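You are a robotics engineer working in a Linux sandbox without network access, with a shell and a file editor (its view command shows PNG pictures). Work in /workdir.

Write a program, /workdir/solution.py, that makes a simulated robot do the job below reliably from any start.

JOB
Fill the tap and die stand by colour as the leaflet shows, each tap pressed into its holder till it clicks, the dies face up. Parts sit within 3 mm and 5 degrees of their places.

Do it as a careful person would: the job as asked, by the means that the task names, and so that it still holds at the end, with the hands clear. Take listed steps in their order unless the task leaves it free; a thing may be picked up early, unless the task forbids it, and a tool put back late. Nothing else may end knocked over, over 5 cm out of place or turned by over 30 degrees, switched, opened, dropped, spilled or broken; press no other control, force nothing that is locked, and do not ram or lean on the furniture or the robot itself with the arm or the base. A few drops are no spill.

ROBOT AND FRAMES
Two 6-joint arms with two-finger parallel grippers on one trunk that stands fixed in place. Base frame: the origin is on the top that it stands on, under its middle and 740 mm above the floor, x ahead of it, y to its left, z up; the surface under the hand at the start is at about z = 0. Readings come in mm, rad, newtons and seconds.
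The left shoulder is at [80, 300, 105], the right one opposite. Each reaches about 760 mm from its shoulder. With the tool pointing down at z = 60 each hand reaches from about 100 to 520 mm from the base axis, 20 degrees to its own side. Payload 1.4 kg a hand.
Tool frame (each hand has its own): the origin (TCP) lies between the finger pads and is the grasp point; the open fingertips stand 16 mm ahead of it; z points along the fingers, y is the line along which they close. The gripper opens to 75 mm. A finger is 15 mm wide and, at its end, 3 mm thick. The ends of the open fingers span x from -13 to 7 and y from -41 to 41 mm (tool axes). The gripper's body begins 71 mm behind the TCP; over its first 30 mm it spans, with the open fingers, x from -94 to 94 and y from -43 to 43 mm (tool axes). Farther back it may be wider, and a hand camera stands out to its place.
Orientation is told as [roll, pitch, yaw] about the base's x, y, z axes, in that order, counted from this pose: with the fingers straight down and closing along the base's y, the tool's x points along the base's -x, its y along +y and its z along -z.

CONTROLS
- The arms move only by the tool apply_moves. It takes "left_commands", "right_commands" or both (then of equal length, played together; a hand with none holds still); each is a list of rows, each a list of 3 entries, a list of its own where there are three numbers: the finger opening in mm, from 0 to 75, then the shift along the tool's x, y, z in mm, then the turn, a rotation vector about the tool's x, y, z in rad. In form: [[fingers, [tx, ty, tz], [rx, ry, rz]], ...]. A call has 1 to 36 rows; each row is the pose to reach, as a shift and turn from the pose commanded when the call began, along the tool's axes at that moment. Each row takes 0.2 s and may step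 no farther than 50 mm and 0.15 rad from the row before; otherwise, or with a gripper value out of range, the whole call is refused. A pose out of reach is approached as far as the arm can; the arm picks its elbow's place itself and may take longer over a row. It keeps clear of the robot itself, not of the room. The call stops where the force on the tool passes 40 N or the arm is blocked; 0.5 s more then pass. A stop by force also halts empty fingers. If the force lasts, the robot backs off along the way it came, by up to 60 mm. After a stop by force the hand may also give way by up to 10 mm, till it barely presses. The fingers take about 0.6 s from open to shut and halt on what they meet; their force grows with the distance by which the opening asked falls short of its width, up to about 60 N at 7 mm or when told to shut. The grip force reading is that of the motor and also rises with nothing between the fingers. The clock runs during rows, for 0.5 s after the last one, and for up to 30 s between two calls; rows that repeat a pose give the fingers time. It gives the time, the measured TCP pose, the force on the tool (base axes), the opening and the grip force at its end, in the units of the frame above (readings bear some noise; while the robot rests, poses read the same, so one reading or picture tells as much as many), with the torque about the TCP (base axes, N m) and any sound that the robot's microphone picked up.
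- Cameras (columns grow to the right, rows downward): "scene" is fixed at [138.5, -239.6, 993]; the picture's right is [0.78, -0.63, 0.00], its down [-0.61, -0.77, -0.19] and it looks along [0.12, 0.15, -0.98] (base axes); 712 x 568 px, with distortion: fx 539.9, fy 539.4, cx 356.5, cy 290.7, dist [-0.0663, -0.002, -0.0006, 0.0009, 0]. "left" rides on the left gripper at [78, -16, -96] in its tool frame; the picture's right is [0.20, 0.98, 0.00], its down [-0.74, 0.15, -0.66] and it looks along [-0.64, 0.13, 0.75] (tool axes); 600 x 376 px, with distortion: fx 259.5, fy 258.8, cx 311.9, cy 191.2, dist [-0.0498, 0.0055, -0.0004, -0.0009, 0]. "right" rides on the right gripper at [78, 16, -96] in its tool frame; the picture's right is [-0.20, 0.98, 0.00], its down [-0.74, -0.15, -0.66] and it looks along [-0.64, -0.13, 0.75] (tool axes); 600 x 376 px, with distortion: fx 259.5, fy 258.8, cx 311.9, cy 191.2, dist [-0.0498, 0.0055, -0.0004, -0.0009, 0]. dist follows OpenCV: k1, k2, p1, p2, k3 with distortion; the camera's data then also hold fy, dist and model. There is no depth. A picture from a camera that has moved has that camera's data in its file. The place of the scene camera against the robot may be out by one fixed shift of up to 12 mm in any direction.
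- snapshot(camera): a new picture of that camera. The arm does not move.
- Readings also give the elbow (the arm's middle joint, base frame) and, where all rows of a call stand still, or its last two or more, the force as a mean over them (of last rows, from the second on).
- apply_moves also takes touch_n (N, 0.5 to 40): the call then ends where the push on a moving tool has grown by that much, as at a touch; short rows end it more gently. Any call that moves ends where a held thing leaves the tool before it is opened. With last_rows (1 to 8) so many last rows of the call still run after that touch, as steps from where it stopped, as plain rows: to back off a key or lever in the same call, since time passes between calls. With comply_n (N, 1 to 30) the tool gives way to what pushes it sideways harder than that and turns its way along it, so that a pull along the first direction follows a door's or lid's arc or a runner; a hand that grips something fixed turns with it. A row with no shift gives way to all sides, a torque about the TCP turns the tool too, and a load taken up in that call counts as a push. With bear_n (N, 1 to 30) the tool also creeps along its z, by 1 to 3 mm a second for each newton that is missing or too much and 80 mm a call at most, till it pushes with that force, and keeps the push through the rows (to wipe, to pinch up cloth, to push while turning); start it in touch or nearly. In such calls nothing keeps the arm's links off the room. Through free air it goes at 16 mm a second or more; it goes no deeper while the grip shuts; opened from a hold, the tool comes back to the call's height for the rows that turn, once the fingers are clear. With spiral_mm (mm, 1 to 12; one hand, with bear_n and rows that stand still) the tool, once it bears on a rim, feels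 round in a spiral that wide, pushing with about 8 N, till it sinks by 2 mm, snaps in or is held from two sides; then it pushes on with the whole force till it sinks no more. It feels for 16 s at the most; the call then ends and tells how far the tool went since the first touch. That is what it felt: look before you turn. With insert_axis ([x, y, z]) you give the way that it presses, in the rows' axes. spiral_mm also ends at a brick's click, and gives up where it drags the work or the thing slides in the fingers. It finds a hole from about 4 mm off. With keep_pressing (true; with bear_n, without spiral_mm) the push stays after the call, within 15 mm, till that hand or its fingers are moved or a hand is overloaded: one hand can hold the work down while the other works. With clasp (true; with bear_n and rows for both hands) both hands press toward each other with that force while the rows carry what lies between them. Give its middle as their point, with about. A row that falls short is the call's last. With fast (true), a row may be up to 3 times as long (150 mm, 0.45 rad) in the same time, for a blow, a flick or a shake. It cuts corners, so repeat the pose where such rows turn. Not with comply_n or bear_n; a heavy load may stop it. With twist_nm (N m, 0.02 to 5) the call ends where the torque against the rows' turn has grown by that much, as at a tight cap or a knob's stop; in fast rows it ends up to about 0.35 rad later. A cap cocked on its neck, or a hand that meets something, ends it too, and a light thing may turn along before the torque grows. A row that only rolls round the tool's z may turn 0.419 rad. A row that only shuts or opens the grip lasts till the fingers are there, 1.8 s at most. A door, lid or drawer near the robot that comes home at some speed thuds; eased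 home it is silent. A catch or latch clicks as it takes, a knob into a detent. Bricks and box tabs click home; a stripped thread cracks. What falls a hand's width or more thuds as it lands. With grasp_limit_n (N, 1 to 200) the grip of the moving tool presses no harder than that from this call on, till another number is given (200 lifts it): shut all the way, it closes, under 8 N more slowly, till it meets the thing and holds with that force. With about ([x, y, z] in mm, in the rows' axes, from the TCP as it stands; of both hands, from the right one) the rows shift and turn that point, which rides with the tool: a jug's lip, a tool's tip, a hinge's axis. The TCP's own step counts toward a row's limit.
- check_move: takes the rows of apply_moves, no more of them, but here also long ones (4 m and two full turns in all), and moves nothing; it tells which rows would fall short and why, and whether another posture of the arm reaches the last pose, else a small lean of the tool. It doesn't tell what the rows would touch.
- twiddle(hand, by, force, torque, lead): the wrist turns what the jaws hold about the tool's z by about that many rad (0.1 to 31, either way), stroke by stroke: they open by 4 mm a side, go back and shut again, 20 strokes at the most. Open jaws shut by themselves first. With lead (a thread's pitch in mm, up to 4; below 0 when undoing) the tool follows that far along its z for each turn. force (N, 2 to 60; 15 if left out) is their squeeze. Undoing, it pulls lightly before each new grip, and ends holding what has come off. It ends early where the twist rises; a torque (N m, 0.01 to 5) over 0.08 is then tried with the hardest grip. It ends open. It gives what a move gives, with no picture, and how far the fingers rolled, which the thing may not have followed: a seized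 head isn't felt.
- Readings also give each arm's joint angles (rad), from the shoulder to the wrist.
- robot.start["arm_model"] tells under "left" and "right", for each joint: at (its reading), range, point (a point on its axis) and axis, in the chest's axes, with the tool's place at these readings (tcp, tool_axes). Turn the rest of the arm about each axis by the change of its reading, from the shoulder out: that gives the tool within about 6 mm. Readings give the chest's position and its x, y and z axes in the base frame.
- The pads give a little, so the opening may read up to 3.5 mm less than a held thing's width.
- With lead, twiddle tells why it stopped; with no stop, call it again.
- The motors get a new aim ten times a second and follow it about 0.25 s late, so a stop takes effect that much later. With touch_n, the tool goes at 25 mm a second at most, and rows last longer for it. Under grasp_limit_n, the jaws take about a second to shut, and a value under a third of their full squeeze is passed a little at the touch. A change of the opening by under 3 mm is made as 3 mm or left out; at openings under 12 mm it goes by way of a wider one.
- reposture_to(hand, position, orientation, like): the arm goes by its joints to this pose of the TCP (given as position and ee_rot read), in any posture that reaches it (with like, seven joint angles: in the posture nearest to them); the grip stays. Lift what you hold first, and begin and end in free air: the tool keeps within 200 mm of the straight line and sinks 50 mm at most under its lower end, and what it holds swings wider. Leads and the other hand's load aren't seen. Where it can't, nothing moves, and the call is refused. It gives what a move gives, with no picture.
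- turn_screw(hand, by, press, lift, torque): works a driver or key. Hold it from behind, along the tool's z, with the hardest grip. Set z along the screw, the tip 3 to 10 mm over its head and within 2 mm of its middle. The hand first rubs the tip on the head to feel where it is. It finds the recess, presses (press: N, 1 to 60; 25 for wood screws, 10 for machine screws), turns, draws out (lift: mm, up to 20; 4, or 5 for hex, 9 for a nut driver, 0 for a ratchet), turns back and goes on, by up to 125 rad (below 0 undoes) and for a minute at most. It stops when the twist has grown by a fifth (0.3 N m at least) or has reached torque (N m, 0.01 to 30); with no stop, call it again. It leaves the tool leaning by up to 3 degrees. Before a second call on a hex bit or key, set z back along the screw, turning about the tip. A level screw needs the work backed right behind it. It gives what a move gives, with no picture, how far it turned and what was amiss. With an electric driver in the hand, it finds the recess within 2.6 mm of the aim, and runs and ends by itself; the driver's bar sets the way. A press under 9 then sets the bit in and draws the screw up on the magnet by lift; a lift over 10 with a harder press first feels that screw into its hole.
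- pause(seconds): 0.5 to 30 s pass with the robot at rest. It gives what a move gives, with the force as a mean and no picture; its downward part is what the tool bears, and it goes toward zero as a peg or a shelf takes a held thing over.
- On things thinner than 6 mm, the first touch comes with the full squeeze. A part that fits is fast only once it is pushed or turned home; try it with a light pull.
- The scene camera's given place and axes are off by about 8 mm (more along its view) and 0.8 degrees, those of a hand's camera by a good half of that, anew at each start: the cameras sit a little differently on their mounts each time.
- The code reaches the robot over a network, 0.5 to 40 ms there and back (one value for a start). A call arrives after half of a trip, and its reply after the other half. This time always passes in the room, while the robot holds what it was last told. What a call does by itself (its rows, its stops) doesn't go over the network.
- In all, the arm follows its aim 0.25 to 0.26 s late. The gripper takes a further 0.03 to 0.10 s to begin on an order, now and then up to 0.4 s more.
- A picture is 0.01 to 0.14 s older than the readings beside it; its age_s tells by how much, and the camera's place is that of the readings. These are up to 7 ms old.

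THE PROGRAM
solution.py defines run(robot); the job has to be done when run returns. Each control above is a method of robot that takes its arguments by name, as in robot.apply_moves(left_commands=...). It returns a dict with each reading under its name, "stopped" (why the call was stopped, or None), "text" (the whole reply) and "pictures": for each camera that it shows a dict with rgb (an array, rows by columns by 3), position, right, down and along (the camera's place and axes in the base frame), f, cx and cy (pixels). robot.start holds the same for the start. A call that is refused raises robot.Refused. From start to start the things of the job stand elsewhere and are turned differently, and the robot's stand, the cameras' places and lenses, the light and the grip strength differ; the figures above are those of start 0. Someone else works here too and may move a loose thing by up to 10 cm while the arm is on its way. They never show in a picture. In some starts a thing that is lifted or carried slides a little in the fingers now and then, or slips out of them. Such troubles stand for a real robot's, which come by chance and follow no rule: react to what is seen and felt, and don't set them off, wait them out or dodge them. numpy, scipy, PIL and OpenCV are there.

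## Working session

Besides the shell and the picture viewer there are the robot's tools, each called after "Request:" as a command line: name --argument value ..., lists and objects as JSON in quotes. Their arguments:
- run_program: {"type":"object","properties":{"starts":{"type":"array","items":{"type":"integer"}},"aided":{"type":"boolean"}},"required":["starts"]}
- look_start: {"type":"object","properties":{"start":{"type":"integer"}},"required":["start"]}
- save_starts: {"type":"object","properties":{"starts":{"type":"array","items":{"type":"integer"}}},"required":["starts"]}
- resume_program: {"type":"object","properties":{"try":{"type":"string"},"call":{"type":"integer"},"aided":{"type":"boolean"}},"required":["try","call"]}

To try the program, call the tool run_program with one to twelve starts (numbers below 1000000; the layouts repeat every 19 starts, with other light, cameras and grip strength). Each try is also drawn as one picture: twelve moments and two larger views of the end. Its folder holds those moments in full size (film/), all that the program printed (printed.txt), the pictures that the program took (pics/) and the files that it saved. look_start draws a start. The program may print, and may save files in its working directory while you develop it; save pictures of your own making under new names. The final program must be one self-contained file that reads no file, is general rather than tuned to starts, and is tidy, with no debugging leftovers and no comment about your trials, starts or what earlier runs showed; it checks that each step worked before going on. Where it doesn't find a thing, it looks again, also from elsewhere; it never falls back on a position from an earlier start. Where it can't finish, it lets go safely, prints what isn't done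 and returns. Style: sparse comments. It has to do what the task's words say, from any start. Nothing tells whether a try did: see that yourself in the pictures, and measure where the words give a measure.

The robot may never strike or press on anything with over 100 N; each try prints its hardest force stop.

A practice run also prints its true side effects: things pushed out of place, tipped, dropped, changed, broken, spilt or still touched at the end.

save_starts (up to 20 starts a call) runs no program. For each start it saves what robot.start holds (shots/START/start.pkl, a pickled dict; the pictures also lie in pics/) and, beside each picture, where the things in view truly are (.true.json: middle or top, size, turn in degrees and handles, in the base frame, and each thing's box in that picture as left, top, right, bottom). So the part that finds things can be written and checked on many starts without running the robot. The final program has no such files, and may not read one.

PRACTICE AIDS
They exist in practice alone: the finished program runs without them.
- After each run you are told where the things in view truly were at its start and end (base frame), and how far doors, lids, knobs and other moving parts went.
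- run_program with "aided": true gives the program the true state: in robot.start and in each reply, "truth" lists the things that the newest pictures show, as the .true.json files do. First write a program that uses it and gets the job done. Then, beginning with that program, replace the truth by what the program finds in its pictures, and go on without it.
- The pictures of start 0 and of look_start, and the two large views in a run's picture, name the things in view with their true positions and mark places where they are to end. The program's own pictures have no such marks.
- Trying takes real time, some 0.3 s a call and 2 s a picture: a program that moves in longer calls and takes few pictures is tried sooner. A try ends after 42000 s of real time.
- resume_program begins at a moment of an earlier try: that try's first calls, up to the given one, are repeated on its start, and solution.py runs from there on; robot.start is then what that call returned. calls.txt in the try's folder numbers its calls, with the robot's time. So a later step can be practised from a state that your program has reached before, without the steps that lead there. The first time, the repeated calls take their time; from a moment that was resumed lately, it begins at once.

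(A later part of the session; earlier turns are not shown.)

```bash
cd /workdir && cat src/e_bench.py && cat dev/t72.py dev/lib.py
```

```text
# ---------------------------------------------------------------- what is where

class Bench:
    """The robot's knowledge of the bench, kept up from its pictures."""
    RACK_HALF, RACK_HEIGHT, PITCH = np.array([125.0, 24.0]), 27.0, 65.0
    # Look-out poses about an arm's base: inward heading, radius, height, turn, tilt, finger opening.
    LOOKOUTS = ((0, 280, 170, 0, 15, 75), (5, 200, 170, -50, 5, 55), (10, 150, 155, 0, -3, 75), (30, 240, 190, 0, 20, 30),
                (55, 190, 170, 50, 4, 75), (55, 270, 195, 0, 20, 10), (45, 320, 185, -50, 20, 45), (15, 300, 180, 50, 15, 75),
                (15, 200, 190, 0, 10, 75))

    def __init__(self, robot):
        self.robot, self.scene, self.ground = robot, Camera(), Ground()
        self.arms = [Arm(robot, side) for side in ("right", "left")]
        self.shapes = [kind(colour) for kind in (Die, Holder, Tap) for colour in range(4)]
        self.things, self.last_seen, self.sightings, self.stand, self.rack = {}, {}, [], None, None

    def picture(self, arm=None):
        name = arm.side if arm else "scene"
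        view = View(self.robot.snapshot(camera=name)["pictures"][name])
        view.source, view.state, view.gap = (arm, (arm.q, arm.way), arm.gap) if arm else (self.scene, view.T, None)
        view.arms = [(other, other.posture, other.gap) for other in self.arms if other is not arm]
        return self.aimed(view)

    def aimed(self, view):
        """Gives a picture its camera's present estimate, and masks the robot in it."""
        view.T = view.source.camera(view.state)
        view.open[:] = 1
        if view.source is not self.scene:
            view.source.mask(view, view.gap)
        for arm, q, gap in view.arms:
            centres, radii = arm.balls(q[None], gap)
            balls = list(zip(centres[0], radii)) + [(p, r) for a, b, r in arm.bones(q[None]) for p in np.linspace(a[0], b[0], 8)]
            for p, r in balls:
                if (p - view.eye) @ view.T[:3, 2] > 0.6 * np.linalg.norm(p - view.eye):
                    cv2.circle(view.open, view.project(p).round().astype(int).tolist(), int(r * view.scale(p)), 0, -1)
        return view

    def others(self, shape):
        return [(s, t.T) for s, t in self.things.items() if s is not shape]

    def forget(self, shape):
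        self.last_seen[shape] = self.things.pop(shape).T[:3, 3]

    def match(self, view, shape, T, reach, spread=(0.005, 0.005, 0.005, 5, 5, 3), others=None):
        """Fits a shape to a picture within reach of the pose T."""
        others = self.others(shape) if others is None else others
        d = T[:3, 3] - view.eye
        if isinstance(shape, Part):
            if d @ view.T[:3, 2] < 0.5 * norm(d):
                return Fit(view, shape, T, spread, reaches=())
            if upright(T) and (isinstance(shape, Tap) or self.on_stand(T[:3, 3])):
                others = others + [(Plinth, flat(*T[:2, 3]))]
        if reach:
            step = np.clip(1.6 / view.scale(T[:3, 3]), reach / 20, reach / 2)
            T = best_shift(view, shape, T, disc(reach, step), others)
        back = np.kron(np.eye(2), T[:3, :3].T)
        return Fit(view, shape, T, back @ np.diag(np.square(spread)) @ back.T, others, (4, 3, 2))

    def leeway(self, shape, T):
        """How far a resting part's pose may differ from T, as turns about and shifts along the base's axes."""
        if lying(T):
            return 0.06, 0.06, 0.12, 4, 4, 2
        if self.on_stand(T[:3, 3]):
            return 0.04, 0.04, 0.005, 4, 4, 2.5
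        return 0.005, 0.005, 0.005, 4, 4, 0.6 if isinstance(shape, Tap) else 2

    @staticmethod
    def sure(fit):
        return fit.support > 0.5 and fit.count > {Stand: 60, Die: 24, Holder: 26, Tap: 15}[type(fit.shape)] * (0.4 if fit.support > 0.85 else 1)

    def sight_stand(self, view, reach, others=()):
        fit = self.match(view, self.stand.shape, self.stand.T, reach, [0.02] * 3 + [6] * 3, self.others(None) + list(others))
        if self.sure(fit):
            self.sightings.append(Sighting(self.stand, fit))
            return fit

    def look(self, arm, held=None):
        """Takes a picture with a hand's camera, and learns from all that it shows."""
        view = self.picture(arm)
        carried = [(held[0], arm.T @ held[1])] if held else []
        self.sightings = [s for s in self.sightings if s.source is not arm or np.abs(s.state[0] - arm.q).max() > 0.07]
        self.sight_stand(view, 6, carried)
        for shape, thing in self.things.items():
            if view.scale(thing.T[:3, 3]) > 0.9 and not self.on_stand(thing.T[:3, 3]) and thing.T[2, 2] > 0.99:
                fit = self.match(view, shape, thing.T, 7, others=self.others(shape) + carried)
                if self.sure(fit):
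                    self.sightings.append(Sighting(thing, fit))
        adjust(self.sightings, 1)
        self.ground.carve(self.aimed(view))
        return view

    def merit(self, views, shape, T, reach):
        """How strongly the pictures speak for a part at T, and where they put it."""
        total, weights, sum_p = 0.0, 1e-6, T[:3, 3] * 1e-6
        for view in views:
            size = view.scale(T[:3, 3])
            if size < 0.42 or not view.sees(view.project(at(T, UP * shape.height / 2))):
                continue
            fit = self.match(view, shape, T, reach)
            weight = fit.shown * min(size, 1.2)
            total += weight * np.clip(fit.support - 0.45, -0.1, 1)
            if self.sure(fit):
                weights, sum_p = weights + weight ** 2, sum_p + weight ** 2 * fit.T[:3, 3]
        return total, shifted(T, (sum_p / weights - T[:3, 3]) * (1, 1, 0))

    def refine(self, views, shape, T):
        """One pose from several pictures, each of which may be a little out."""
        for reach in (8, 3, 0):
            H, g = np.diag(1 / np.square([0.25] * 3 + [10] * 3)), np.zeros(6)
            for view in views:
                fit = self.match(view, shape, T, reach, [0.07] * 3 + [4] * 3)
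                if fit.support > 0.35:
                    info = np.linalg.inv(np.linalg.inv(fit.info + np.eye(6) * 1e-4) + np.diag(np.square([0.015] * 3 + [1.2] * 3)))
                    D = inv(T) @ fit.T
                    H, g = H + info, g + info @ np.r_[rotvec(D[:3, :3]), D[:3, 3]]
            T = nudged(T, np.linalg.solve(H, g))
        return T

    def rested(self, shape, T):
        """The pose near T in which a part rests on a flat top or in a seat; T itself where it leans on something."""
        mark, ends = at(T, UP * shape.mark), [UP * 0, UP * shape.height]
        levels = (Stand.height, shape.place[2]) if self.on_stand(mark) else (0, shape.rest)
        poses = [flat(*mark[:2], z) for z in levels]
        poses += [shape.laid(*mark[:2], levels[0], np.arctan2(T[1, 2], T[0, 2]), sag) for sag in shape.sags]
        misses = [norm(at(P, ends) - at(T, ends)).max() for P in poses]
        alone = self.room(mark[None], shape)[0] > shape.height - shape.mark + 5
        return poses[np.argmin(misses)] if min(misses) < (12 if alone else 4) else shifted(T, UP * max(-shape.lowest(T), 0))

    def hunt(self, views, shape, allowed):
        """Poses in which a fallen part may be: at each unexplained patch of its material, the attitude that shows best."""
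        kind, height, *size = shape.spot
        levels, shifts = np.arange(5, 85, 5), disc(0.3 * shape.slim + 1.6, 0.15 * shape.slim + 0.75)
        known = [at(self.stand.T, rectangle(self.stand.shape.label(shape.colour), 11, 27, 0, 2, 2)[:, :3])]
        known += [at(T, np.vstack([(r + 3) * spokes(12)[0] + UP * z for z in (z0 - 2, z1 + 2)]))
                  for other, T in self.others(shape) if kind in (other.colour, STEEL) for r, z0, z1 in other.solids]
        masked = [view.without(known) for view in views]
        score = np.array([sum(np.maximum(patches(view, kind, z, *size), 0) for view in masked) * (1 - z / 800) for z in levels])
        places, score = FIELD + UP * levels[score.argmax(0)][..., None], score.max(0)
        for p in peaks(score, places, 8, (score > 0.2) & allowed):
            poses = [pose(R, p - R[:, 2] * (height - shape.rest)) for R in attitudes(shape.turn_step)]
            poses = [T for T in poses if shape.lowest(T) > -10]
            near = sorted((view for view in views if view.sees(view.project(p))), key=lambda view: -view.scale(p))[:3]
            if poses and near:
                T = max(poses, key=lambda T: sum(scan(view, shape, T, shifts).max() * shape.likeness(view, T) for view in near))
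                yield self.rested(shape, self.refine(near, shape, T))

    def standing(self, views, shape, allowed):
        """Places, with their merits, where a part may stand on the bench or in the rack."""
        guesses, tried = [], []
        for view in views:
            for p in spots(view, *shape.spot, allowed=allowed):
                fit = self.match(view, shape, flat(p[0], p[1], shape.rest), 12)
                if fit.support > 0.4:
                    guesses.append((fit.count, flat(*fit.T[:2, 3], shape.rest)))
        for count, T in sorted(guesses, key=lambda g: -g[0]):
            if len(tried) < 5 and all(norm(T[:3, 3] - t[:3, 3]) > 12 for _, t in tried):
                tried.append(self.merit(views, shape, T, 8))
        return tried

    def discover(self, views, shape):
        merit, T = max(self.standing(views, shape, self.ground.near_bare(FIELD)), key=lambda t: t[0], default=(0, None))
        if merit > 0.15:
            self.things[shape] = Thing(shape, T)

    def locate(self, views, shape, near=None):
        """The merit and pose of the best sign of a part, however it lies."""
        allowed = self.ground.near_bare(FIELD, 25) & (True if near is None else norm((FIELD - near)[..., :2]) < 70)
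        tried = self.standing(views, shape, allowed)
        for T in self.hunt(views, shape, allowed):
            tried.append((0.85 * self.merit(views, shape, T, 3)[0] * np.mean([shape.likeness(view, T) for view in views]), T))
        say("  locate", [(round(m, 2), at(T, UP * shape.height / 2).round(), round(angle(T[:3, 2], UP))) for m, T in sorted(tried, key=lambda t: -t[0])[:3]])  #D
        return max(tried, key=lambda t: t[0], default=(0, None))

    def find_rack(self, views, taps):
        """Finds the white rack round any tap that was found, then looks for the others in its holes."""
        seeds = [self.things[tap].T[:2, 3] for tap in taps if tap in self.things]
        poses = [flat(*p, 0, yaw) @ flat(x * self.PITCH, 0) for p in seeds for x in (0.5, 1.5) for yaw in np.radians(range(0, 360, 2))]
        if not poses:
            return
        poses += [self.rack] * (self.rack is not None)
        top = np.array([(x, y, self.RACK_HEIGHT) for x in range(-117, 118, 13) for y in (-17, 17)])
        beside = np.vstack([top * (1, 1.9, 1), [(x, y, self.RACK_HEIGHT) for x in (-136, 136) for y in range(-16, 17, 4)]])
        score = np.zeros(len(poses))
        for points, weight in ((top, 1), (beside, -0.7)):
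            P = np.array([at(T, points) for T in poses])
            for view in views:
                uv = view.project(P)
                score += weight * ((view.kind_at(STEEL, uv) - 0.5) * view.sees(uv)).mean(1)
        if self.rack is not None and score[-1] > score.max() - 0.15 * len(views):
            return
        self.rack = poses[score.argmax()]
        holes = [self.rack @ flat(x * self.PITCH, 0, Tap.rest) for x in (-1.5, -0.5, 0.5, 1.5)]
        for tap in taps:
            if tap not in self.things or min(norm((self.things[tap].T - T)[:2, 3]) for T in holes) > 10:
                self.things.pop(tap, None)
                merit, T = max((self.merit(views, tap, flat(*T[:3, 3]), 8) for T in holes), key=lambda m: m[0])
                if merit > 0.15:
                    self.things[tap] = Thing(tap, T)

    def calibrate(self, views, reach):
        self.sightings = []
        for view in views:
            self.aimed(view)
            if not self.sight_stand(view, min(reach, 25)) and view.first:
                self.sightings.append(Sighting(self.stand, view.first))
            wide = view.source is not self.scene and view.source is not self.arms[0]
            for thing in self.things.values():
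                if view.scale(thing.T[:3, 3]) > 0.42:
                    fit = self.match(view, thing.shape, thing.T, reach if wide else min(reach, 10))
                    if self.sure(fit):
                        self.sightings.append(Sighting(thing, fit))
        adjust(self.sightings)
        for view in views:
            self.aimed(view)

    def chart(self, views):
        self.ground = Ground()
        for view in views:
            self.ground.carve(view)

    def explain(self):
        """Takes what is known by its shape, and the room that the arms themselves take up, out of the height map."""
        if self.rack is not None:
            self.ground.explain(self.rack, self.RACK_HALF, 16)
        self.ground.explain(self.stand.T, Stand.half, 12)
        self.ground.explain(self.stand.T, Stand.half + (-45, 30), 10, 10)
        self.ground.explain(flat(-30, 20), (50, 420), 10, 60)
        for arm in self.arms:
            self.ground.explain(flat(*arm.chain.base), (40, 100), 10, 10)
            self.ground.explain(flat(*arm.chain.base), 0, 125, 10)
            for lookout in self.LOOKOUTS:
                self.ground.explain(flat(*arm.lookout(*lookout[:5])[:2, 3]), 0, 110, lookout[2] - 30)
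        for shape, thing in self.things.items():
            for z in np.linspace(0, shape.height, 5):
                self.ground.explain(flat(*at(thing.T, UP * z)[:2]), 0, shape.radius + 12)

    def home(self, shape):
        """Where a part belongs."""
        return flat(*at(self.stand.T, shape.place))

    def on_stand(self, p):
        return (np.abs(at(inv(self.stand.T), p)[:2]) < Stand.half).all()

    def room(self, P, shape):
        """How far some points are from stand, rack and the other parts."""
        room = box_distance(P, self.stand.T, Stand.half, Stand.height)
        if self.rack is not None:
            room = np.minimum(room, box_distance(P, self.rack, self.RACK_HALF, self.RACK_HEIGHT))
        for other, T in self.others(shape):
            room = np.minimum(room, part_distance(P, other, T))
        return room

    def survey(self):
        """Looks round from above both bases, learns the cameras' errors, and finds stand and parts."""
        views, self.rack = [], None
        for arm in self.arms[::-1]:
            for i, lookout in enumerate(self.LOOKOUTS):
                arm.opening = lookout[5]
                arm.run([arm.chain.ik(arm.lookout(*lookout[:5]))])
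                views += [self.picture(source) for source in [arm] + [None] * (i in (2, 5, 8))]
        for arm in self.arms:
            arm.fit_mount([(view, view.gap) for view in views if view.source is arm])
        stand = Stand()
        for view in views:
            fit = find_stand(self.aimed(view), stand)
            view.first = fit if fit and self.sure(fit) else None
        fits = [view.first for view in views if view.first]
        if not fits:
            return False
        middle = min(fits, key=lambda f: sum(np.linalg.norm(f.T[:3, 3] - g.T[:3, 3]) for g in fits)).T
        self.stand = Thing(stand, flat(*middle[:2, 3], 0, np.arctan2(middle[1, 0], middle[0, 0])))
        adjust([Sighting(self.stand, fit) for fit in fits if np.linalg.norm(fit.T[:3, 3] - middle[:3, 3]) < 90])
        self.calibrate(views, 12)
        trusted = [view for view in views if view.source is not self.arms[1]]
        self.chart(trusted)
        for shape in self.shapes:
            self.discover(trusted[::2], shape)
        self.calibrate(views, 35)
        self.calibrate(views, 10)
        self.chart(views)
        for shape in self.shapes:
            self.things.pop(shape, None)
            self.discover(views, shape)
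        self.find_rack(views, self.shapes[8:])
        self.calibrate(views, 6)
        self.chart(views)
        self.explain()
        self.views = views  #D
        return True
exec(open('/workdir/dev/lib.py').read())
rnd=np.random.default_rng(0)
S={s.name:s for s in [k(c) for k in (Die,Holder,Tap) for c in range(4)]+[Stand()]}
def side_fit(view,shape,T,ray,across,others,bias):
    ring=at(T,UP*shape.ring); fits=[]
    for turn in [0]+[s*a for a in np.arange(0.08,0.33,0.04) for s in (1,-1)]:
        R=rot(across*turn); P=pose(R,ring-R@ring)@T
        axes=P[:3,:3].T@np.c_[ray,across]
        S=np.c_[np.r_[0,0,0,3*axes[:,0]],0.02*np.r_[axes[:,1],cross(UP*shape.ring,axes[:,1])]]
        start=best_shift(view,shape,P,np.linspace(-9,9,19)[:,None]*ray,others)
        f=Fit(view,shape,start,S@S.T+np.diag(np.square([0.002]*3+[0.1,0.1,0.6])),others,(3,2,2))
        fits.append((f.support-0.06*bool(turn)-0.1*abs(turn),f))
    return max(fits,key=lambda f:f[0])[1]
res=[]
for run in sys.argv[1:]:
  for d in sorted(glob.glob(f'/workdir/runs/{run}*')):
    if not os.path.exists(d+'/shown.pkl'): continue
    log=pickle.load(open(d+'/log.pkl','rb')); shown=pickle.load(open(d+'/shown.pkl','rb')); row=[]
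    for k,(n,tag,T,items) in enumerate(shown):
        if tag!='witness': continue
        name=list(log[n][2]['pictures'])[0]; v=View(log[n][2]['pictures'][name]); v.T=T
        own='left' if name=='right' else 'right'; j=n
        while log[j][0]!='apply_moves': j-=1
        R=Rotation.from_euler('xyz',log[j][2][own+'_ee_rot']).as_matrix()@DOWN
        shape,P=S[items[0][0]],items[0][1]; eye=shown[k+1][2][:3,3]
        ring=at(P,UP*shape.ring); ray=unit(ring-eye); across=R[:,1]
        tt=[t['tilt'] for t in log[n][2]['truth'] if t['name']==tname(shape)]
        if not tt: continue
        others=[(S[items[1][0]],items[1][1])]
        f0=side_fit(v,shape,P,ray,across,others,0.15)
        Q=rot(across*rnd.uniform(-0.25,0.25)); f1=side_fit(v,shape,shifted(pose(Q,ring-Q@ring)@P,ray*rnd.uniform(-4,4)),ray,across,others,0.15)
        res.append((tt[0],angle(P[:3,2],UP),angle(f0.T[:3,2],UP),angle(f1.T[:3,2],UP),norm((f0.T-P)[:3,3]),norm((f1.T-f0.T)[:3,3]),f0.support,f1.support))
        if res[-1][4]>1.5 or res[-1][5]>2.5: print(d[-12:],n,shape.name,np.array(res[-1]))
res=np.array(res); print(len(res),'tilt err old/new/perturbed',np.abs(res[:,1:4]-res[:,:1]).mean(0),'foot move',np.percentile(res[:,4],[50,90]),np.percentile(res[:,5],[50,90]))
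import glob,pickle,json,os,sys,time
_src=''.join(open(f).read() for f in sorted(glob.glob('/workdir/src/[a-z]_*.py')))
open('/workdir/tmp/all.py','w').write(_src)
exec(compile(_src,'/workdir/tmp/all.py','exec'))
exec(open('/workdir/dev/rec.py').read())
np.set_printoptions(precision=2,suppress=True,linewidth=170)
def save(name,im): cv2.imwrite('/workdir/tmp/'+name,np.clip(im,0,255).astype(np.uint8)[...,::-1] if im.ndim==3 else im)
def grid(ims,n):
    ims=list(ims)
    while len(ims)%n: ims.append(ims[0]*0)
    return np.vstack([np.hstack(ims[i:i+n]) for i in range(0,len(ims),n)])
def overlay(view,items,centre=None,w=130,h=110,s=4,others=()):
    if centre is None: x=y=0; w,h=view.size
    else:
        c=view.project(centre); x=int(np.clip(c[0]-w//2,0,view.size[0]-w)); y=int(np.clip(c[1]-h//2,0,view.size[1]-h))
    im=cv2.resize(view.rgb[y:y+h,x:x+w]*(0.6+0.4*view.open[y:y+h,x:x+w,None]).astype(np.float32),None,fx=s,fy=s,interpolation=cv2.INTER_CUBIC).clip(0,255).astype(np.uint8)
    for shape,T in items:
        rows=exposed(view,shape,T,others)[0]
        if not len(rows): continue
        for p in view.project(at(T,rows[:,:3])):
            cv2.circle(im,tuple((((p-[x,y]+.5)*s-.5)*16).astype(int).tolist()),20 if s>1 else 12,(255,0,255),-1,cv2.LINE_AA,4)
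    return im[::-1,::-1] if view.size[1]<400 else im
class Replay:
    class Refused(Exception): pass
    def __init__(s,run):
        s.log=pickle.load(open(glob.glob(f'/workdir/runs/{run}/log.pkl')[0],'rb')); s.start=s.log[0][2]; s.i=0
    def __getattr__(s,name):
        def call(**kw):
            s.i+=1; assert s.log[s.i][0]==name,(s.i,name,s.log[s.i][0]); return s.log[s.i][2]
        return call
TRUTH=pickle.load(open('/workdir/tmp/truth.pkl','rb'))
def tname(shape):
    c,k=shape.name.split(); return c+{'die':' banded die','holder':' tap holder','tap':' ringed tap'}[k]
def topmap(b):
    im=np.repeat(np.clip(255-b.ground.top*1.5,0,255)[...,None],3,2).astype(np.uint8).copy()
    im=cv2.resize(im,None,fx=2,fy=2,interpolation=cv2.INTER_NEAREST)
    for s,t in b.things.items():
        p=((t.T[:2,3]-b.ground.grid[0,0])/2.5).astype(int); cv2.circle(im,(int(p[1]),int(p[0])),int(s.radius/2.5),[(220,200,0),(255,0,0),(0,170,0),(0,0,255)][s.colour],1)
    return im[::-1,::-1]
```

```bash
cd /workdir && cat src/b_vision.py
```

```text
# ---------------------------------------------------------------- pictures

YELLOW, RED, GREEN, BLUE, TABLE, WOOD, STEEL, LIGHT = range(8)


def ramp(x, a, b):
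    return np.clip((x - a) / (b - a), 0, 1)


def colour_maps(rgb):
    """Per pixel, how much it looks like each material, after white balance."""
    log, value = np.log(rgb + 8), rgb.max(2)
    rg, gb = log[..., 0] - log[..., 1], log[..., 1] - log[..., 2]
    neutral = (np.abs(rg) < 0.16) & (np.abs(gb - 0.05) < 0.17) & (gb - rg < 0.3) & (value > 80) & (value < 245)
    cast = (np.median(rg[neutral]), np.median(gb[neutral])) if neutral.sum() > 1000 else (0, 0.06)
    rg, gb, lit = rg - float(cast[0]), gb - float(cast[1]), ramp(value, 14, 28)
    yellow = ramp(gb - 1.4 * np.abs(rg), 0.1, 0.8)
    red = ramp(rg - 0.45 * np.maximum(gb, 0), 0.05, 0.55)
    green = ramp(np.minimum(-rg, 1.5 * gb), 0.4, 0.9)
    blue = ramp(-rg - gb - 2 * np.maximum(gb, 0), 0.15, 0.9)
    table = ramp(np.minimum(-rg, 2 * gb), 0.06, 0.16) * (1 - green)
    wood = ramp(np.minimum(rg, gb), 0.1, 0.27) * ramp(np.maximum(red, yellow), 0.8, 0.3)
    steel = ramp(np.hypot(rg, gb), 0.24, 0.08) * ramp(value, 45, 70)
    return np.array([m * lit for m in (yellow, red, green, blue, table, wood, steel)] + [log.mean(2) * 1.5], np.float32)


def sample(image, uv, smooth=cv2.INTER_LINEAR):
    shape = uv.shape[:-1]
    uv = np.clip(uv, -3e4, 3e4).astype(np.float32).reshape(-1, shape[-1], 2)
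    out = cv2.remap(image, uv, None, smooth, borderMode=cv2.BORDER_REPLICATE)
    return out.reshape(shape + image.shape[2:])


class View:
    """One picture with the pose of its camera."""

    def __init__(self, picture):
        self.rgb = cv2.GaussianBlur(np.asarray(picture["rgb"], np.float32), (0, 0), 0.7)
        self.maps = colour_maps(self.rgb)
        self.size = np.array(self.rgb.shape[1::-1])
        self.focal = np.array([picture["f"], picture.get("fy", picture["f"])], float)
        self.centre = np.array([picture["cx"], picture["cy"]], float)
        self.dist = np.array(picture.get("dist", np.zeros(5)), float)
        axes = np.array([picture["right"], picture["down"], picture["along"]], float).T
        self.T = pose(Rotation.from_matrix(axes).as_matrix(), picture["position"])
        self.open = np.ones(self.rgb.shape[:2], np.uint8)
        self.source, self.state, self.plan = None, None, (None,)

    @property
    def eye(self):
        return self.T[:3, 3]

    def project(self, P, T=None):
        T = self.T if T is None else T
        X = (np.asarray(P, float) - T[:3, 3]) @ T[:3, :3]
        z = np.maximum(X[..., 2], 1e-3)
        x, y = X[..., 0] / z, X[..., 1] / z
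        r2 = np.minimum(x * x + y * y, 4)
        k1, k2, p1, p2, k3 = self.dist
        g = 1 + r2 * (k1 + r2 * (k2 + r2 * k3))
        return np.stack([x * g + 2 * p1 * x * y + p2 * (r2 + 2 * x * x),
                         y * g + 2 * p2 * x * y + p1 * (r2 + 2 * y * y)], -1) * self.focal + self.centre

    def rays(self, uv):
        K = np.array([[self.focal[0], 0, self.centre[0]], [0, self.focal[1], self.centre[1]], [0, 0, 1]])
        xy = cv2.undistortPoints(np.asarray(uv, float).reshape(-1, 1, 2), K, self.dist).reshape(-1, 2)
        return unit(np.c_[xy, np.ones(len(xy))]) @ self.T[:3, :3].T

    def on_plane(self, uv, z):
        d = self.rays(uv)
        return self.eye + d * ((z - self.eye[2]) / np.minimum(d[:, 2], -1e-3))[:, None]

    def sees(self, uv, border=3):
        ok = ((uv >= border) & (uv < self.size - 1 - border)).all(-1)
        ij = np.where(ok[..., None], uv, 0).round().astype(int)
        return ok & (self.open[ij[..., 1], ij[..., 0]] > 0)

    def without(self, hulls):
        """The same picture with some convex bodies masked."""
        view = copy.copy(self)
        view.open, view.plan = self.open.copy(), (None,)
        for P in hulls:
            if ((P - self.eye) @ self.T[:3, 2]).min() > 30:
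                cv2.fillConvexPoly(view.open, cv2.convexHull(self.project(P).round().astype(np.int32)), 0)
        return view

    def kind_at(self, kind, uv):
        uv = np.clip(uv, 0, self.size - 1.001)
        uv[..., 1] += kind * self.size[1]
        return sample(self.maps.reshape(-1, self.size[0]), uv)

    def scale(self, p):
        """Pixels per millimetre at a point."""
        return self.focal[0] / max((p - self.eye) @ self.T[:3, 2], 20.0)


# ---------------------------------------------------------------- shapes

def edges(P, along, out, kind, side=1):
    """Rows of edge samples: point, tangent, outward way, material, and the side it lies on (0: any step in colour)."""
    rows = np.empty((len(P), 11))
    rows[:, :3], rows[:, 3:6], rows[:, 6:9], rows[:, 9], rows[:, 10] = P, along, out, kind, side
    return rows


def line(a, b, out, kind, n, side=1):
    a, b = np.array(a, float), np.array(b, float)
    f = 0.1 + 0.8 * np.arange(n)[:, None] / max(n - 1, 1)
    return edges(a + (b - a) * f, unit(b - a), out, kind, side)


@functools.cache
def spokes(n):
    a = (np.arange(n) + 0.5) * 2 * np.pi / n
    out = np.c_[np.cos(a), np.sin(a), np.zeros(n)]
    return out, cross(UP, out)


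def circle(centre, r, kind, n, side=1):
    out, along = spokes(n)
    return edges(centre + r * out, along, out, kind, side)


def rectangle(centre, hx, hy, kind, nx, ny):
    c = np.array(centre, float)
    return np.vstack([line(c + (s * hx, -hy, 0), c + (s * hx, hy, 0), (s, 0, 0), kind, ny) for s in (1, -1)]
                     + [line(c + (-hx, s * hy, 0), c + (hx, s * hy, 0), (0, s, 0), kind, nx) for s in (1, -1)])


def limbs(eye, r, z0, z1, kind, n):
    spread = np.arccos(min(r / max(np.hypot(eye[0], eye[1]), 1e-6), 1.0))
    if spread < 0.5:
        return np.zeros((0, 11))
    rows = []
    for a in np.arctan2(eye[1], eye[0]) + np.array([spread, -spread]):
        out = np.array([np.cos(a), np.sin(a), 0])
        rows.append(line(r * out + UP * z0, r * out + UP * z1, out, kind, n))
    return np.vstack(rows)


def facing(rows, eye):
    return ((eye - rows[:, :3]) * rows[:, 6:9]).sum(1) > 0


def blocked(P, eye, r, z0, z1):
    """Whether an upright cylinder lies between the points and the eye."""
    d = eye - P
    a, b = np.maximum((d[:, :2] ** 2).sum(1), 1e-9), (P[:, :2] * d[:, :2]).sum(1)
    disc = b * b - a * ((P[:, :2] ** 2).sum(1) - r * r)
    root = np.sqrt(np.maximum(disc, 0))
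    dz = np.where(np.abs(d[:, 2]) < 1e-6, 1e-6, d[:, 2])
    t0, t1 = (z0 - P[:, 2]) / dz, (z1 - P[:, 2]) / dz
    first = np.maximum(np.maximum((-b - root) / a, np.minimum(t0, t1)), 0)
    return (disc > 0) & (first < np.minimum(np.minimum((-b + root) / a, np.maximum(t0, t1)), 1))


def drum(eye, r, z0, z1, kind, n, m, side=1):
    """The silhouette of a cylinder."""
    rows = [limbs(eye, r, z0, z1, kind, m)]
    for z, way in ((z1, 1), (z0, -1)):
        rim = circle(UP * z, r, kind, n)
        rows.append(rim[facing(rim, eye) != ((eye[2] - z) * way > 0)])
        rows[-1][:, 8] = way
    rows = np.vstack(rows)
    rows[:, 10] = side
    return rows


def stripe(eye, r, z0, z1, kind, n):
    """Both edges of a painted band, where it faces the eye."""
    rows = []
    for z, way in ((z1, 1), (z0, -1)):
        rim = circle(UP * z, r, kind, n)
        rim = rim[(unit(eye - rim[:, :3]) * rim[:, 6:9]).sum(1) > 0.35]
        rim[:, 6:9] = UP * way
        rows.append(rim)
    return np.vstack(rows)


PAD = np.array([0.0, 0.0, 12.0])


def toe(tilt):
    """How far the fingertips reach below the pad's point."""
    return 4 * np.cos(tilt) + max(6 * np.sin(tilt), -11 * np.sin(tilt))


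class Part:
    """A round part, with its origin in the middle of its foot."""

    def __init__(self, colour):
        self.colour, self.name = colour, COLOURS[colour] + " " + type(self).__name__.lower()

    def hold(self, T, tilt):
        """Where the pads' point goes to take the part at T."""
        waist, bite = self.bite(T, tilt)
        p = at(T, UP * waist)
        return np.r_[p[:2], max(p[2] - bite, 1.0) + toe(tilt)]

    def laid(self, x, y, z, yaw, sag=0):
        """The pose on its side, with the marked spot over (x, y) and the foot dipping by the angle sag."""
        T = pose(rot(UP * yaw) @ rot([0, np.pi / 2 - sag, 0]))
        return shifted(T, (x, y, z - self.lowest(T)) - T[:3, 2] * (1, 1, 0) * self.mark)

    def lowest(self, T):
        return T[2, 3] + min(T[2, 2] * end - r * norm(T[:2, 2]) for r, *ends in self.solids for end in ends)

    def likeness(self, view, T):
        return 1.0

    def visible(self, rows, eye):
        rows = np.vstack(rows)
        for r, z0, z1 in self.solids:
            rows = rows[~blocked(rows[:, :3], eye, r - 0.5, z0 + 0.5, z1 - 0.5)]
        return rows


class Die(Part):
    rest, depth, sags, turn_step = 0.0, 4.0, (0.0,), np.inf

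    def __init__(self, colour):
        super().__init__(colour)
        self.radius, self.height = ((15, 11), (19, 14), (22.5, 18), (27.5, 22))[colour]
        self.solids, self.mark, self.slim = [(self.radius, 0, self.height)], self.height / 2, self.radius
        self.weight = 6.3e-5 * np.pi * self.radius ** 2 * self.height
        self.spot = STEEL, self.height, np.array([0.65, 0.9, 1.15, 1.5]) * self.radius
        self.place = np.array([-17.5, Stand.COLUMNS[colour], Stand.height - self.depth])

    def bite(self, T, tilt):
        return self.mark, 8 if lying(T) else self.mark - max(5, 0.37 * self.height) + 2 * abs(tilt)

    def outline(self, eye):
        r, middle = self.radius, self.height / 2
        way = np.sign(eye[2] - middle)
        far = circle(UP * (middle + way * (middle - 0.5)), r - 0.4, STEEL, 48)
        near = circle(UP * (middle + way * (middle - 1.0)), r, LIGHT, 48)
        band = stripe(eye, r + 0.1, middle - 2, middle + 2, self.colour, 32)
        if abs(eye[2] - middle) - middle > 0.22 * norm(eye):
            return np.vstack([far[~facing(far, eye)], near[facing(near, eye)], band])
        under = circle(UP * (middle - way * (middle - 0.7)), r - 0.3, LIGHT, 24, 0)
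        return np.vstack([band, limbs(eye, r, middle - 2, middle + 2, self.colour, 4), under[facing(under, eye)]])


class Holder(Part):
    radius, slim, height, mark, weight = 19.0, 19.0, 46.0, 30.0, 1.5
    rest, depth, sags, turn_step = 0.0, 20.0, (0.0, 0.3, -np.pi / 2), 0.3
    solids = [(12.2, 0, 20), (18.9, 21, 38.5), (13, 38.5, 45.4)]

    def __init__(self, colour):
        super().__init__(colour)
        self.spot = colour, 28.0, (0, 17, 32, 45)
        self.place = np.array([42.5, Stand.COLUMNS[colour], Stand.height - self.depth])

    def bite(self, T, tilt):
        return self.mark, 6

    def outline(self, eye):
        nose, lip = drum(eye, 13, 41, 45.3, STEEL, 32, 0), circle(UP * 45.2, 13, LIGHT, 32)
        stub = drum(eye, 12.2, 0.5, 19, LIGHT, 24, 5, -1)
        rows = [drum(eye, 18.95, 21.3, 38.4, self.colour, 40, 6), nose[nose[:, 2] > 44], stub[stub[:, 2] < 18.5]]
        rows = self.visible(rows + [lip[facing(lip, eye) & (eye[2] > 46 + 0.4 * norm(eye))]], eye)
        # Between the fingers its top is shaded, so any step in colour has to do.
        rows[(rows[:, 2] > 38) & (norm(eye - UP * self.mark) < 150), 10] = 0
        return rows


class Tap(Part):
    rest, depth, mark, sags, turn_step = 5.0, 24.0, 50.5, (0.02,), 0.17

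    def __init__(self, colour):
        super().__init__(colour)
        self.radius, self.slim, self.height = ((5, 4.9, 88), (7, 5.5, 98), (8.5, 7, 112), (10.5, 7.9, 118))[colour]
        self.solids = [(self.slim, 0, self.height - 32), (self.radius, self.height - 32, self.height)]
        self.weight = 7.5e-5 * np.pi * self.slim ** 2 * self.height
        self.spot = colour, 55.0, (0, 4, 14, 24), 6
        self.place = np.array([42.5, Stand.COLUMNS[colour], Stand.height - Holder.depth + Holder.height - self.depth])
        self.ring = (47.2, 46.8, 48.2, 48.8)[colour]

    def bite(self, T, tilt):
        return 66 if lying(T) else self.height - 16, 9

    def outline(self, eye):
        r, z0, z1 = self.slim + 0.1, self.ring, self.ring + 5.6
        sides = limbs(eye, self.slim, 16, z0, LIGHT, 8)
        sides[:, 10] = 0
        return np.vstack([stripe(eye, r, z0, z1, self.colour, 24), limbs(eye, r, z0 + 0.5, z1 - 0.5, self.colour, 4), sides])

    def likeness(self, view, T):
        """Whether there is metal on both sides of the ring: smooth below it and fluted above."""
        across = unit(cross(T[:3, 2], view.eye - T[:3, 3])) * self.slim * np.linspace(-0.7, 0.7, 7)[:, None]
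        along = np.array([[18], [self.height - 27]]) + np.arange(0, 23, 2)
        uv = view.project(at(T, UP * along[..., None])[:, :, None] + across)
        light = view.kind_at(LIGHT, uv)
        rough = np.abs(np.diff(light, 2, 2)).mean((1, 2)) + np.abs(np.diff(light, 1, 1)).mean((1, 2))
        other = np.max([view.kind_at(kind, uv[:, :, 2:5]) for kind in (TABLE, WOOD, self.colour)], 0).mean((1, 2)).max()
        self.dbg = rough, other  #D
        return ramp(other, 0.8, 0.3) * (0.6 + 0.4 * ramp(rough[1] / (rough[0] + 0.01), 0.6, 1.5) * view.sees(uv).mean())


class Plinth:
    """The stand or the rack, as far as it hides the foot of a part in it."""
    solids, height = [(40, 0, 25)], 27


class Stand:
    COLUMNS = (102.0, 37.0, -30.0, -102.0)
    name, solids, height, half = "stand", (), 26.0, np.array([69.2, 140.1])

    def label(self, colour):
        return np.array([-57.15, self.COLUMNS[colour], self.height])

    def outline(self, eye):
        rim = rectangle(UP * self.height, *self.half, WOOD, 16, 32)
        rows = [rim[~facing(rim, eye)]]
        for colour, y in enumerate(self.COLUMNS):
            rows += [circle((42.45, y, self.height), 12.85, LIGHT, 20, -1), rectangle(self.label(colour), 8.2, 22.2, colour, 3, 8)]
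        return np.vstack(rows)


# ---------------------------------------------------------------- edge fitting

def pixel_normals(view, T, rows):
    p = view.project(at(T, rows[:, :3]))
    t = unit(view.project(at(T, rows[:, :3] + 0.3 * rows[:, 3:6])) - p)
    n = np.c_[t[:, 1], -t[:, 0]]
    way = ((view.project(at(T, rows[:, :3] + 0.3 * rows[:, 6:9])) - p) * n).sum(1)
    return p, n * np.where(way < 0, -1, 1)[:, None]


def exposed(view, shape, T, others=()):
    rows = shape.outline(at(inv(T), view.eye))
    P = at(T, rows[:, :3])
    keep = view.sees(view.project(P))
    for other, where in others:
        if isinstance(shape, Part) and norm(cross(where[:3, 3] - T[:3, 3], unit(view.eye - T[:3, 3]))) > other.height + shape.height + 30:
            continue
        back = inv(where)
        for r, z0, z1 in other.solids:
            keep &= ~blocked(at(back, P), at(back, view.eye), r + 2, z0 - 1, z1 + 2)
    return rows[keep], keep.mean() if len(keep) else 0.0


def contrast(view, rows, p, n, step):
    """How well the pixels p separate each sample's material from its surroundings, 0 to 1."""
    kind, side = rows[:, 9].astype(int), rows[:, 10]
    rise = side * (view.kind_at(kind, p - step * n) - view.kind_at(kind, p + step * n))
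    if not side.all():
        rise = np.where(side, rise, 1.5 * norm(np.log((sample(view.rgb, p - step * n) + 8) / (sample(view.rgb, p + step * n) + 8))))
    return np.clip(rise, 0, 1)


def trace(view, T, rows, reach):
    p, n = pixel_normals(view, T, rows)
    s = np.arange(-reach - 1, reach + 1.01, 0.5)
    G = p + n * s[:, None, None]
    colour = sample(view.rgb, G, cv2.INTER_CUBIC)
    slope, s = np.linalg.norm(colour[2:] - colour[:-2], axis=-1), s[1:-1]
    fitting = contrast(view, rows, G[1:-1], n, 1.5)
    peak = (slope[1:-1] >= slope[:-2]) & (slope[1:-1] >= slope[2:])
    merit = (np.sqrt(slope) * fitting * np.exp(-0.5 * (s[:, None] / reach) ** 2))[1:-1] * peak
    j, i = merit.argmax(0) + 1, np.arange(len(p))
    a, b, c = slope[j - 1, i], slope[j, i], slope[j + 1, i]
    offset = s[j] + 0.25 * np.clip((a - c) / np.minimum(a - 2 * b + c, -1e-6), -1, 1)
    weight = ramp(fitting[j, i], 0.08, 0.3) * ramp(b, 2, 6) * (merit.max(0) > 0)
    return p + n * offset[:, None], n, weight


def scan(view, shape, T, shifts, others=()):
    """How well a picture shows a shape's edges, for each shift of its pose."""
    rows = exposed(view, shape, T, others)[0]
    if len(rows) < 8:
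        return np.zeros(len(shifts))
    p = view.project(at(T, rows[:, :3]) + shifts[:, None])
    return (np.sqrt(contrast(view, rows, p, pixel_normals(view, T, rows)[1], 2.0)) * view.sees(p)).mean(1)


def best_shift(view, shape, T, shifts, others=()):
    return shifted(T, shifts[np.argmax(scan(view, shape, T, shifts, others) - 0.03 * norm(shifts) / norm(shifts).max())])


def disc(radius, step):
    g = np.arange(-int(radius / step), int(radius / step) + 1) * step
    P = np.stack(np.meshgrid(g, g, [0.0]), -1).reshape(-1, 3)
    return P[np.linalg.norm(P, axis=1) <= radius]


class Fit:
    """Pose of a shape from its edges in a picture; spread is the prior's sigma in the shape's own axes."""

    def __init__(self, view, shape, T, spread, others=(), reaches=(5, 3, 2)):
        spread = np.asarray(spread, float)
        prior = np.linalg.inv(np.diag(spread ** 2) if spread.ndim == 1 else spread)
        start, x = T, np.zeros(6)
        self.T, self.info, self.support, self.count, self.shown = T, np.zeros((6, 6)), 0.0, 0, 0.0
        self.view, self.camera, self.shape = view, view.T, shape
        for reach in reaches:
            rows, self.shown = exposed(view, shape, self.T, others)
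            if len(rows) < 8:
                self.support = self.count = 0.0
                return
            q, n, w = trace(view, self.T, rows, reach)
            P, sigma = rows[:, :3], 0.4 * np.sqrt(max(len(rows) / 25, 1))
            for _ in range(4):
                p = view.project(at(self.T, P + 1e-4 * np.eye(4, 3, -1)[:, None]))
                e, slope = ((p[0] - q) * n).sum(1), ((p[1:] - p[0]) * n).sum(2).T * 1e4
                A = np.hstack([cross(P, slope), slope])
                k = w / (1 + (e / (0.25 * reach)) ** 2) / sigma ** 2
                self.info = A.T @ (A * k[:, None])
                x = x - np.linalg.solve(self.info + prior, A.T @ (k * e) + prior @ x)
                self.T = nudged(start, x)
            good = (np.abs(((view.project(at(self.T, P)) - q) * n).sum(1)) < 1.0) * w
            self.support, self.count = good.mean(), good.sum()


class Fingers:
    """Outline of the two fingers in the tool frame."""
    INNER = np.array([[6, 0, 16], [-4.7, 0, 16.2], [-14.2, 0, 6], [-21.9, 0, -4], [-31.7, 0, -18], [-41.8, 0, -32]])
    OUTER = np.array([[6, 2.6, 16], [6.7, 7, -11.5], [7.2, 19.2, -42]])

    def __init__(self, gap):
        self.gap = gap

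    def outline(self, eye):
        rows = []
        for s in (1, -1):
            inner, outer = (V * (1, s, 1) + (0, s * self.gap / 2, 0) for V in (self.INNER, self.OUTER))
            rows += [line(a, b, (-1, -s, 1), LIGHT, n, -1) for a, b, n in zip(inner, inner[1:], (4, 5, 5, 6, 6))]
            rows += [line(a, b, (0, s, 0), LIGHT, n, -1) for a, b, n in zip(outer, outer[1:], (12, 18))]
            rows.append(line(inner[0], outer[0], UP, LIGHT, 2, -1))
        return np.vstack(rows)

    def hulls(self):
        tip = [(x, y, 16) for x in (6, -5) for y in (0, 2.6)]
        waist = [(x, y, -11.5) for x in (7, -28) for y in (0, 7)]
        root = [(x, y, z) for x, z in ((7, -42), (5, -54), (-15, -80), (-60, -55)) for y in (0, 26)]
        parts = [np.array(V) * (1, s, 1) + (0, s * self.gap / 2, 0) for V in (tip + waist, waist + root) for s in (1, -1)]
        wide = max(self.gap / 2 + 28, 52)
        return parts + [np.array([(x, y, z) for x in (-8, -90) for y in (-wide, wide) for z in (-60, -110)])]

    def balls(self):
        out = []
        for z, back, thick in ((14.5, -5, 3), (7, -13, 4), (-3, -21, 6), (-14, -29, 9), (-28, -43, 14), (-44, -66, 20), (-60, -95, 26)):
            r = thick / 2
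            for x in np.linspace(back + r, 7 - r, int((7 - back) / (r + 8)) + 1):
                out += [(x, s * (self.gap / 2 + r), z, r) for s in (1, -1)]
        return out


# ---------------------------------------------------------------- searching a picture

FIELD = np.mgrid[-70:740:3, -720:460:3, 0:1].astype(float)[..., 0].transpose(1, 2, 0)


def annulus(inner, outer):
    g = np.arange(-int(outer / 3), int(outer / 3) + 1) * 3
    d = np.hypot(*np.meshgrid(g, g))
    K = ((d >= inner) & (d <= outer)).astype(np.float32)
    return K / K.sum()


def patches(view, kind, z, radii, lonely=1):
    """Over the bench at height z, how well the picture shows a patch of one material, of about the given size."""
    key = z, view.T.tobytes()
    if view.plan[0] != key:
        P = FIELD + UP * z
        uv, ahead = view.project(P), (P - view.eye) @ view.T[:3, 2]
        view.plan = key, uv, view.sees(uv) & (ahead > 0.55 * np.linalg.norm(P - view.eye, axis=-1)) & (view.focal[0] > 0.4 * ahead)
    plan = sample(view.maps[kind], view.plan[1]) * view.plan[2]
    return cv2.filter2D(plan, -1, annulus(*radii[:2])) - lonely * cv2.filter2D(plan, -1, annulus(*radii[2:]))


def peaks(score, places, count, allowed):
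    i, j = np.nonzero((score >= cv2.dilate(score, np.ones((9, 9)))) & allowed)
    out = []
    for p in places[i, j][np.argsort(-score[i, j])]:
        if len(out) < count and all(norm(p - o) > 20 for o in out):
            out.append(p)
    return out


def spots(view, kind, z, radii, lonely=1, count=3, allowed=True):
    score = patches(view, kind, z, radii, lonely)
    return peaks(score, FIELD, count, (score > 0.1 + 0.1 / lonely) & allowed)


@functools.cache
def attitudes(step):
    """Turns that lead a part's axis every way, about a step apart."""
    return [rot(UP * yaw) @ rot([0, lean, 0]) for lean in np.linspace(0, np.pi, 2 * int(np.pi / 2 / step) + 1)
            for yaw in np.linspace(0, 2 * np.pi, int(2 * np.pi * np.sin(lean) / step) + 1, endpoint=False)]


def find_stand(view, stand):
    """The stand's best fit in a picture, starting from pairs of its labels."""
    labels = [spots(view, c, stand.height, (0, 8, 32, 45), count=5) for c in range(4)]
    guesses = []
    for a, b in itertools.combinations(range(4), 2):
        for p, q in itertools.product(labels[a], labels[b]):
            if 0.75 < np.linalg.norm(p - q) / (stand.COLUMNS[a] - stand.COLUMNS[b]) < 1.3:
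                T = flat(0, 0, 0, np.arctan2(q[0] - p[0], p[1] - q[1]))
                T = shifted(T, (p + q - at(T, stand.label(a) + stand.label(b))) * (0.5, 0.5, 0))
                uv = view.project(at(T, [(x, y, stand.height) for x in (-30, 0, 20) for y in range(-120, 121, 30)]))
                near = sum(any(np.linalg.norm((at(T, stand.label(c)) - p)[:2]) < 22 for p in labels[c]) for c in range(4))
                guesses.append((near + 4 * (view.kind_at(WOOD, uv) * view.sees(uv)).mean(), T))
    fits = []
    for merit, T in sorted(guesses, key=lambda g: -g[0])[:3]:
        T = Fit(view, stand, T, [0.05] * 3 + [15] * 3, reaches=(10, 8, 5)).T
        fits.append(Fit(view, stand, T, [0.05] * 3 + [15] * 3))
    return max(fits, key=lambda f: f.count, default=None)
```

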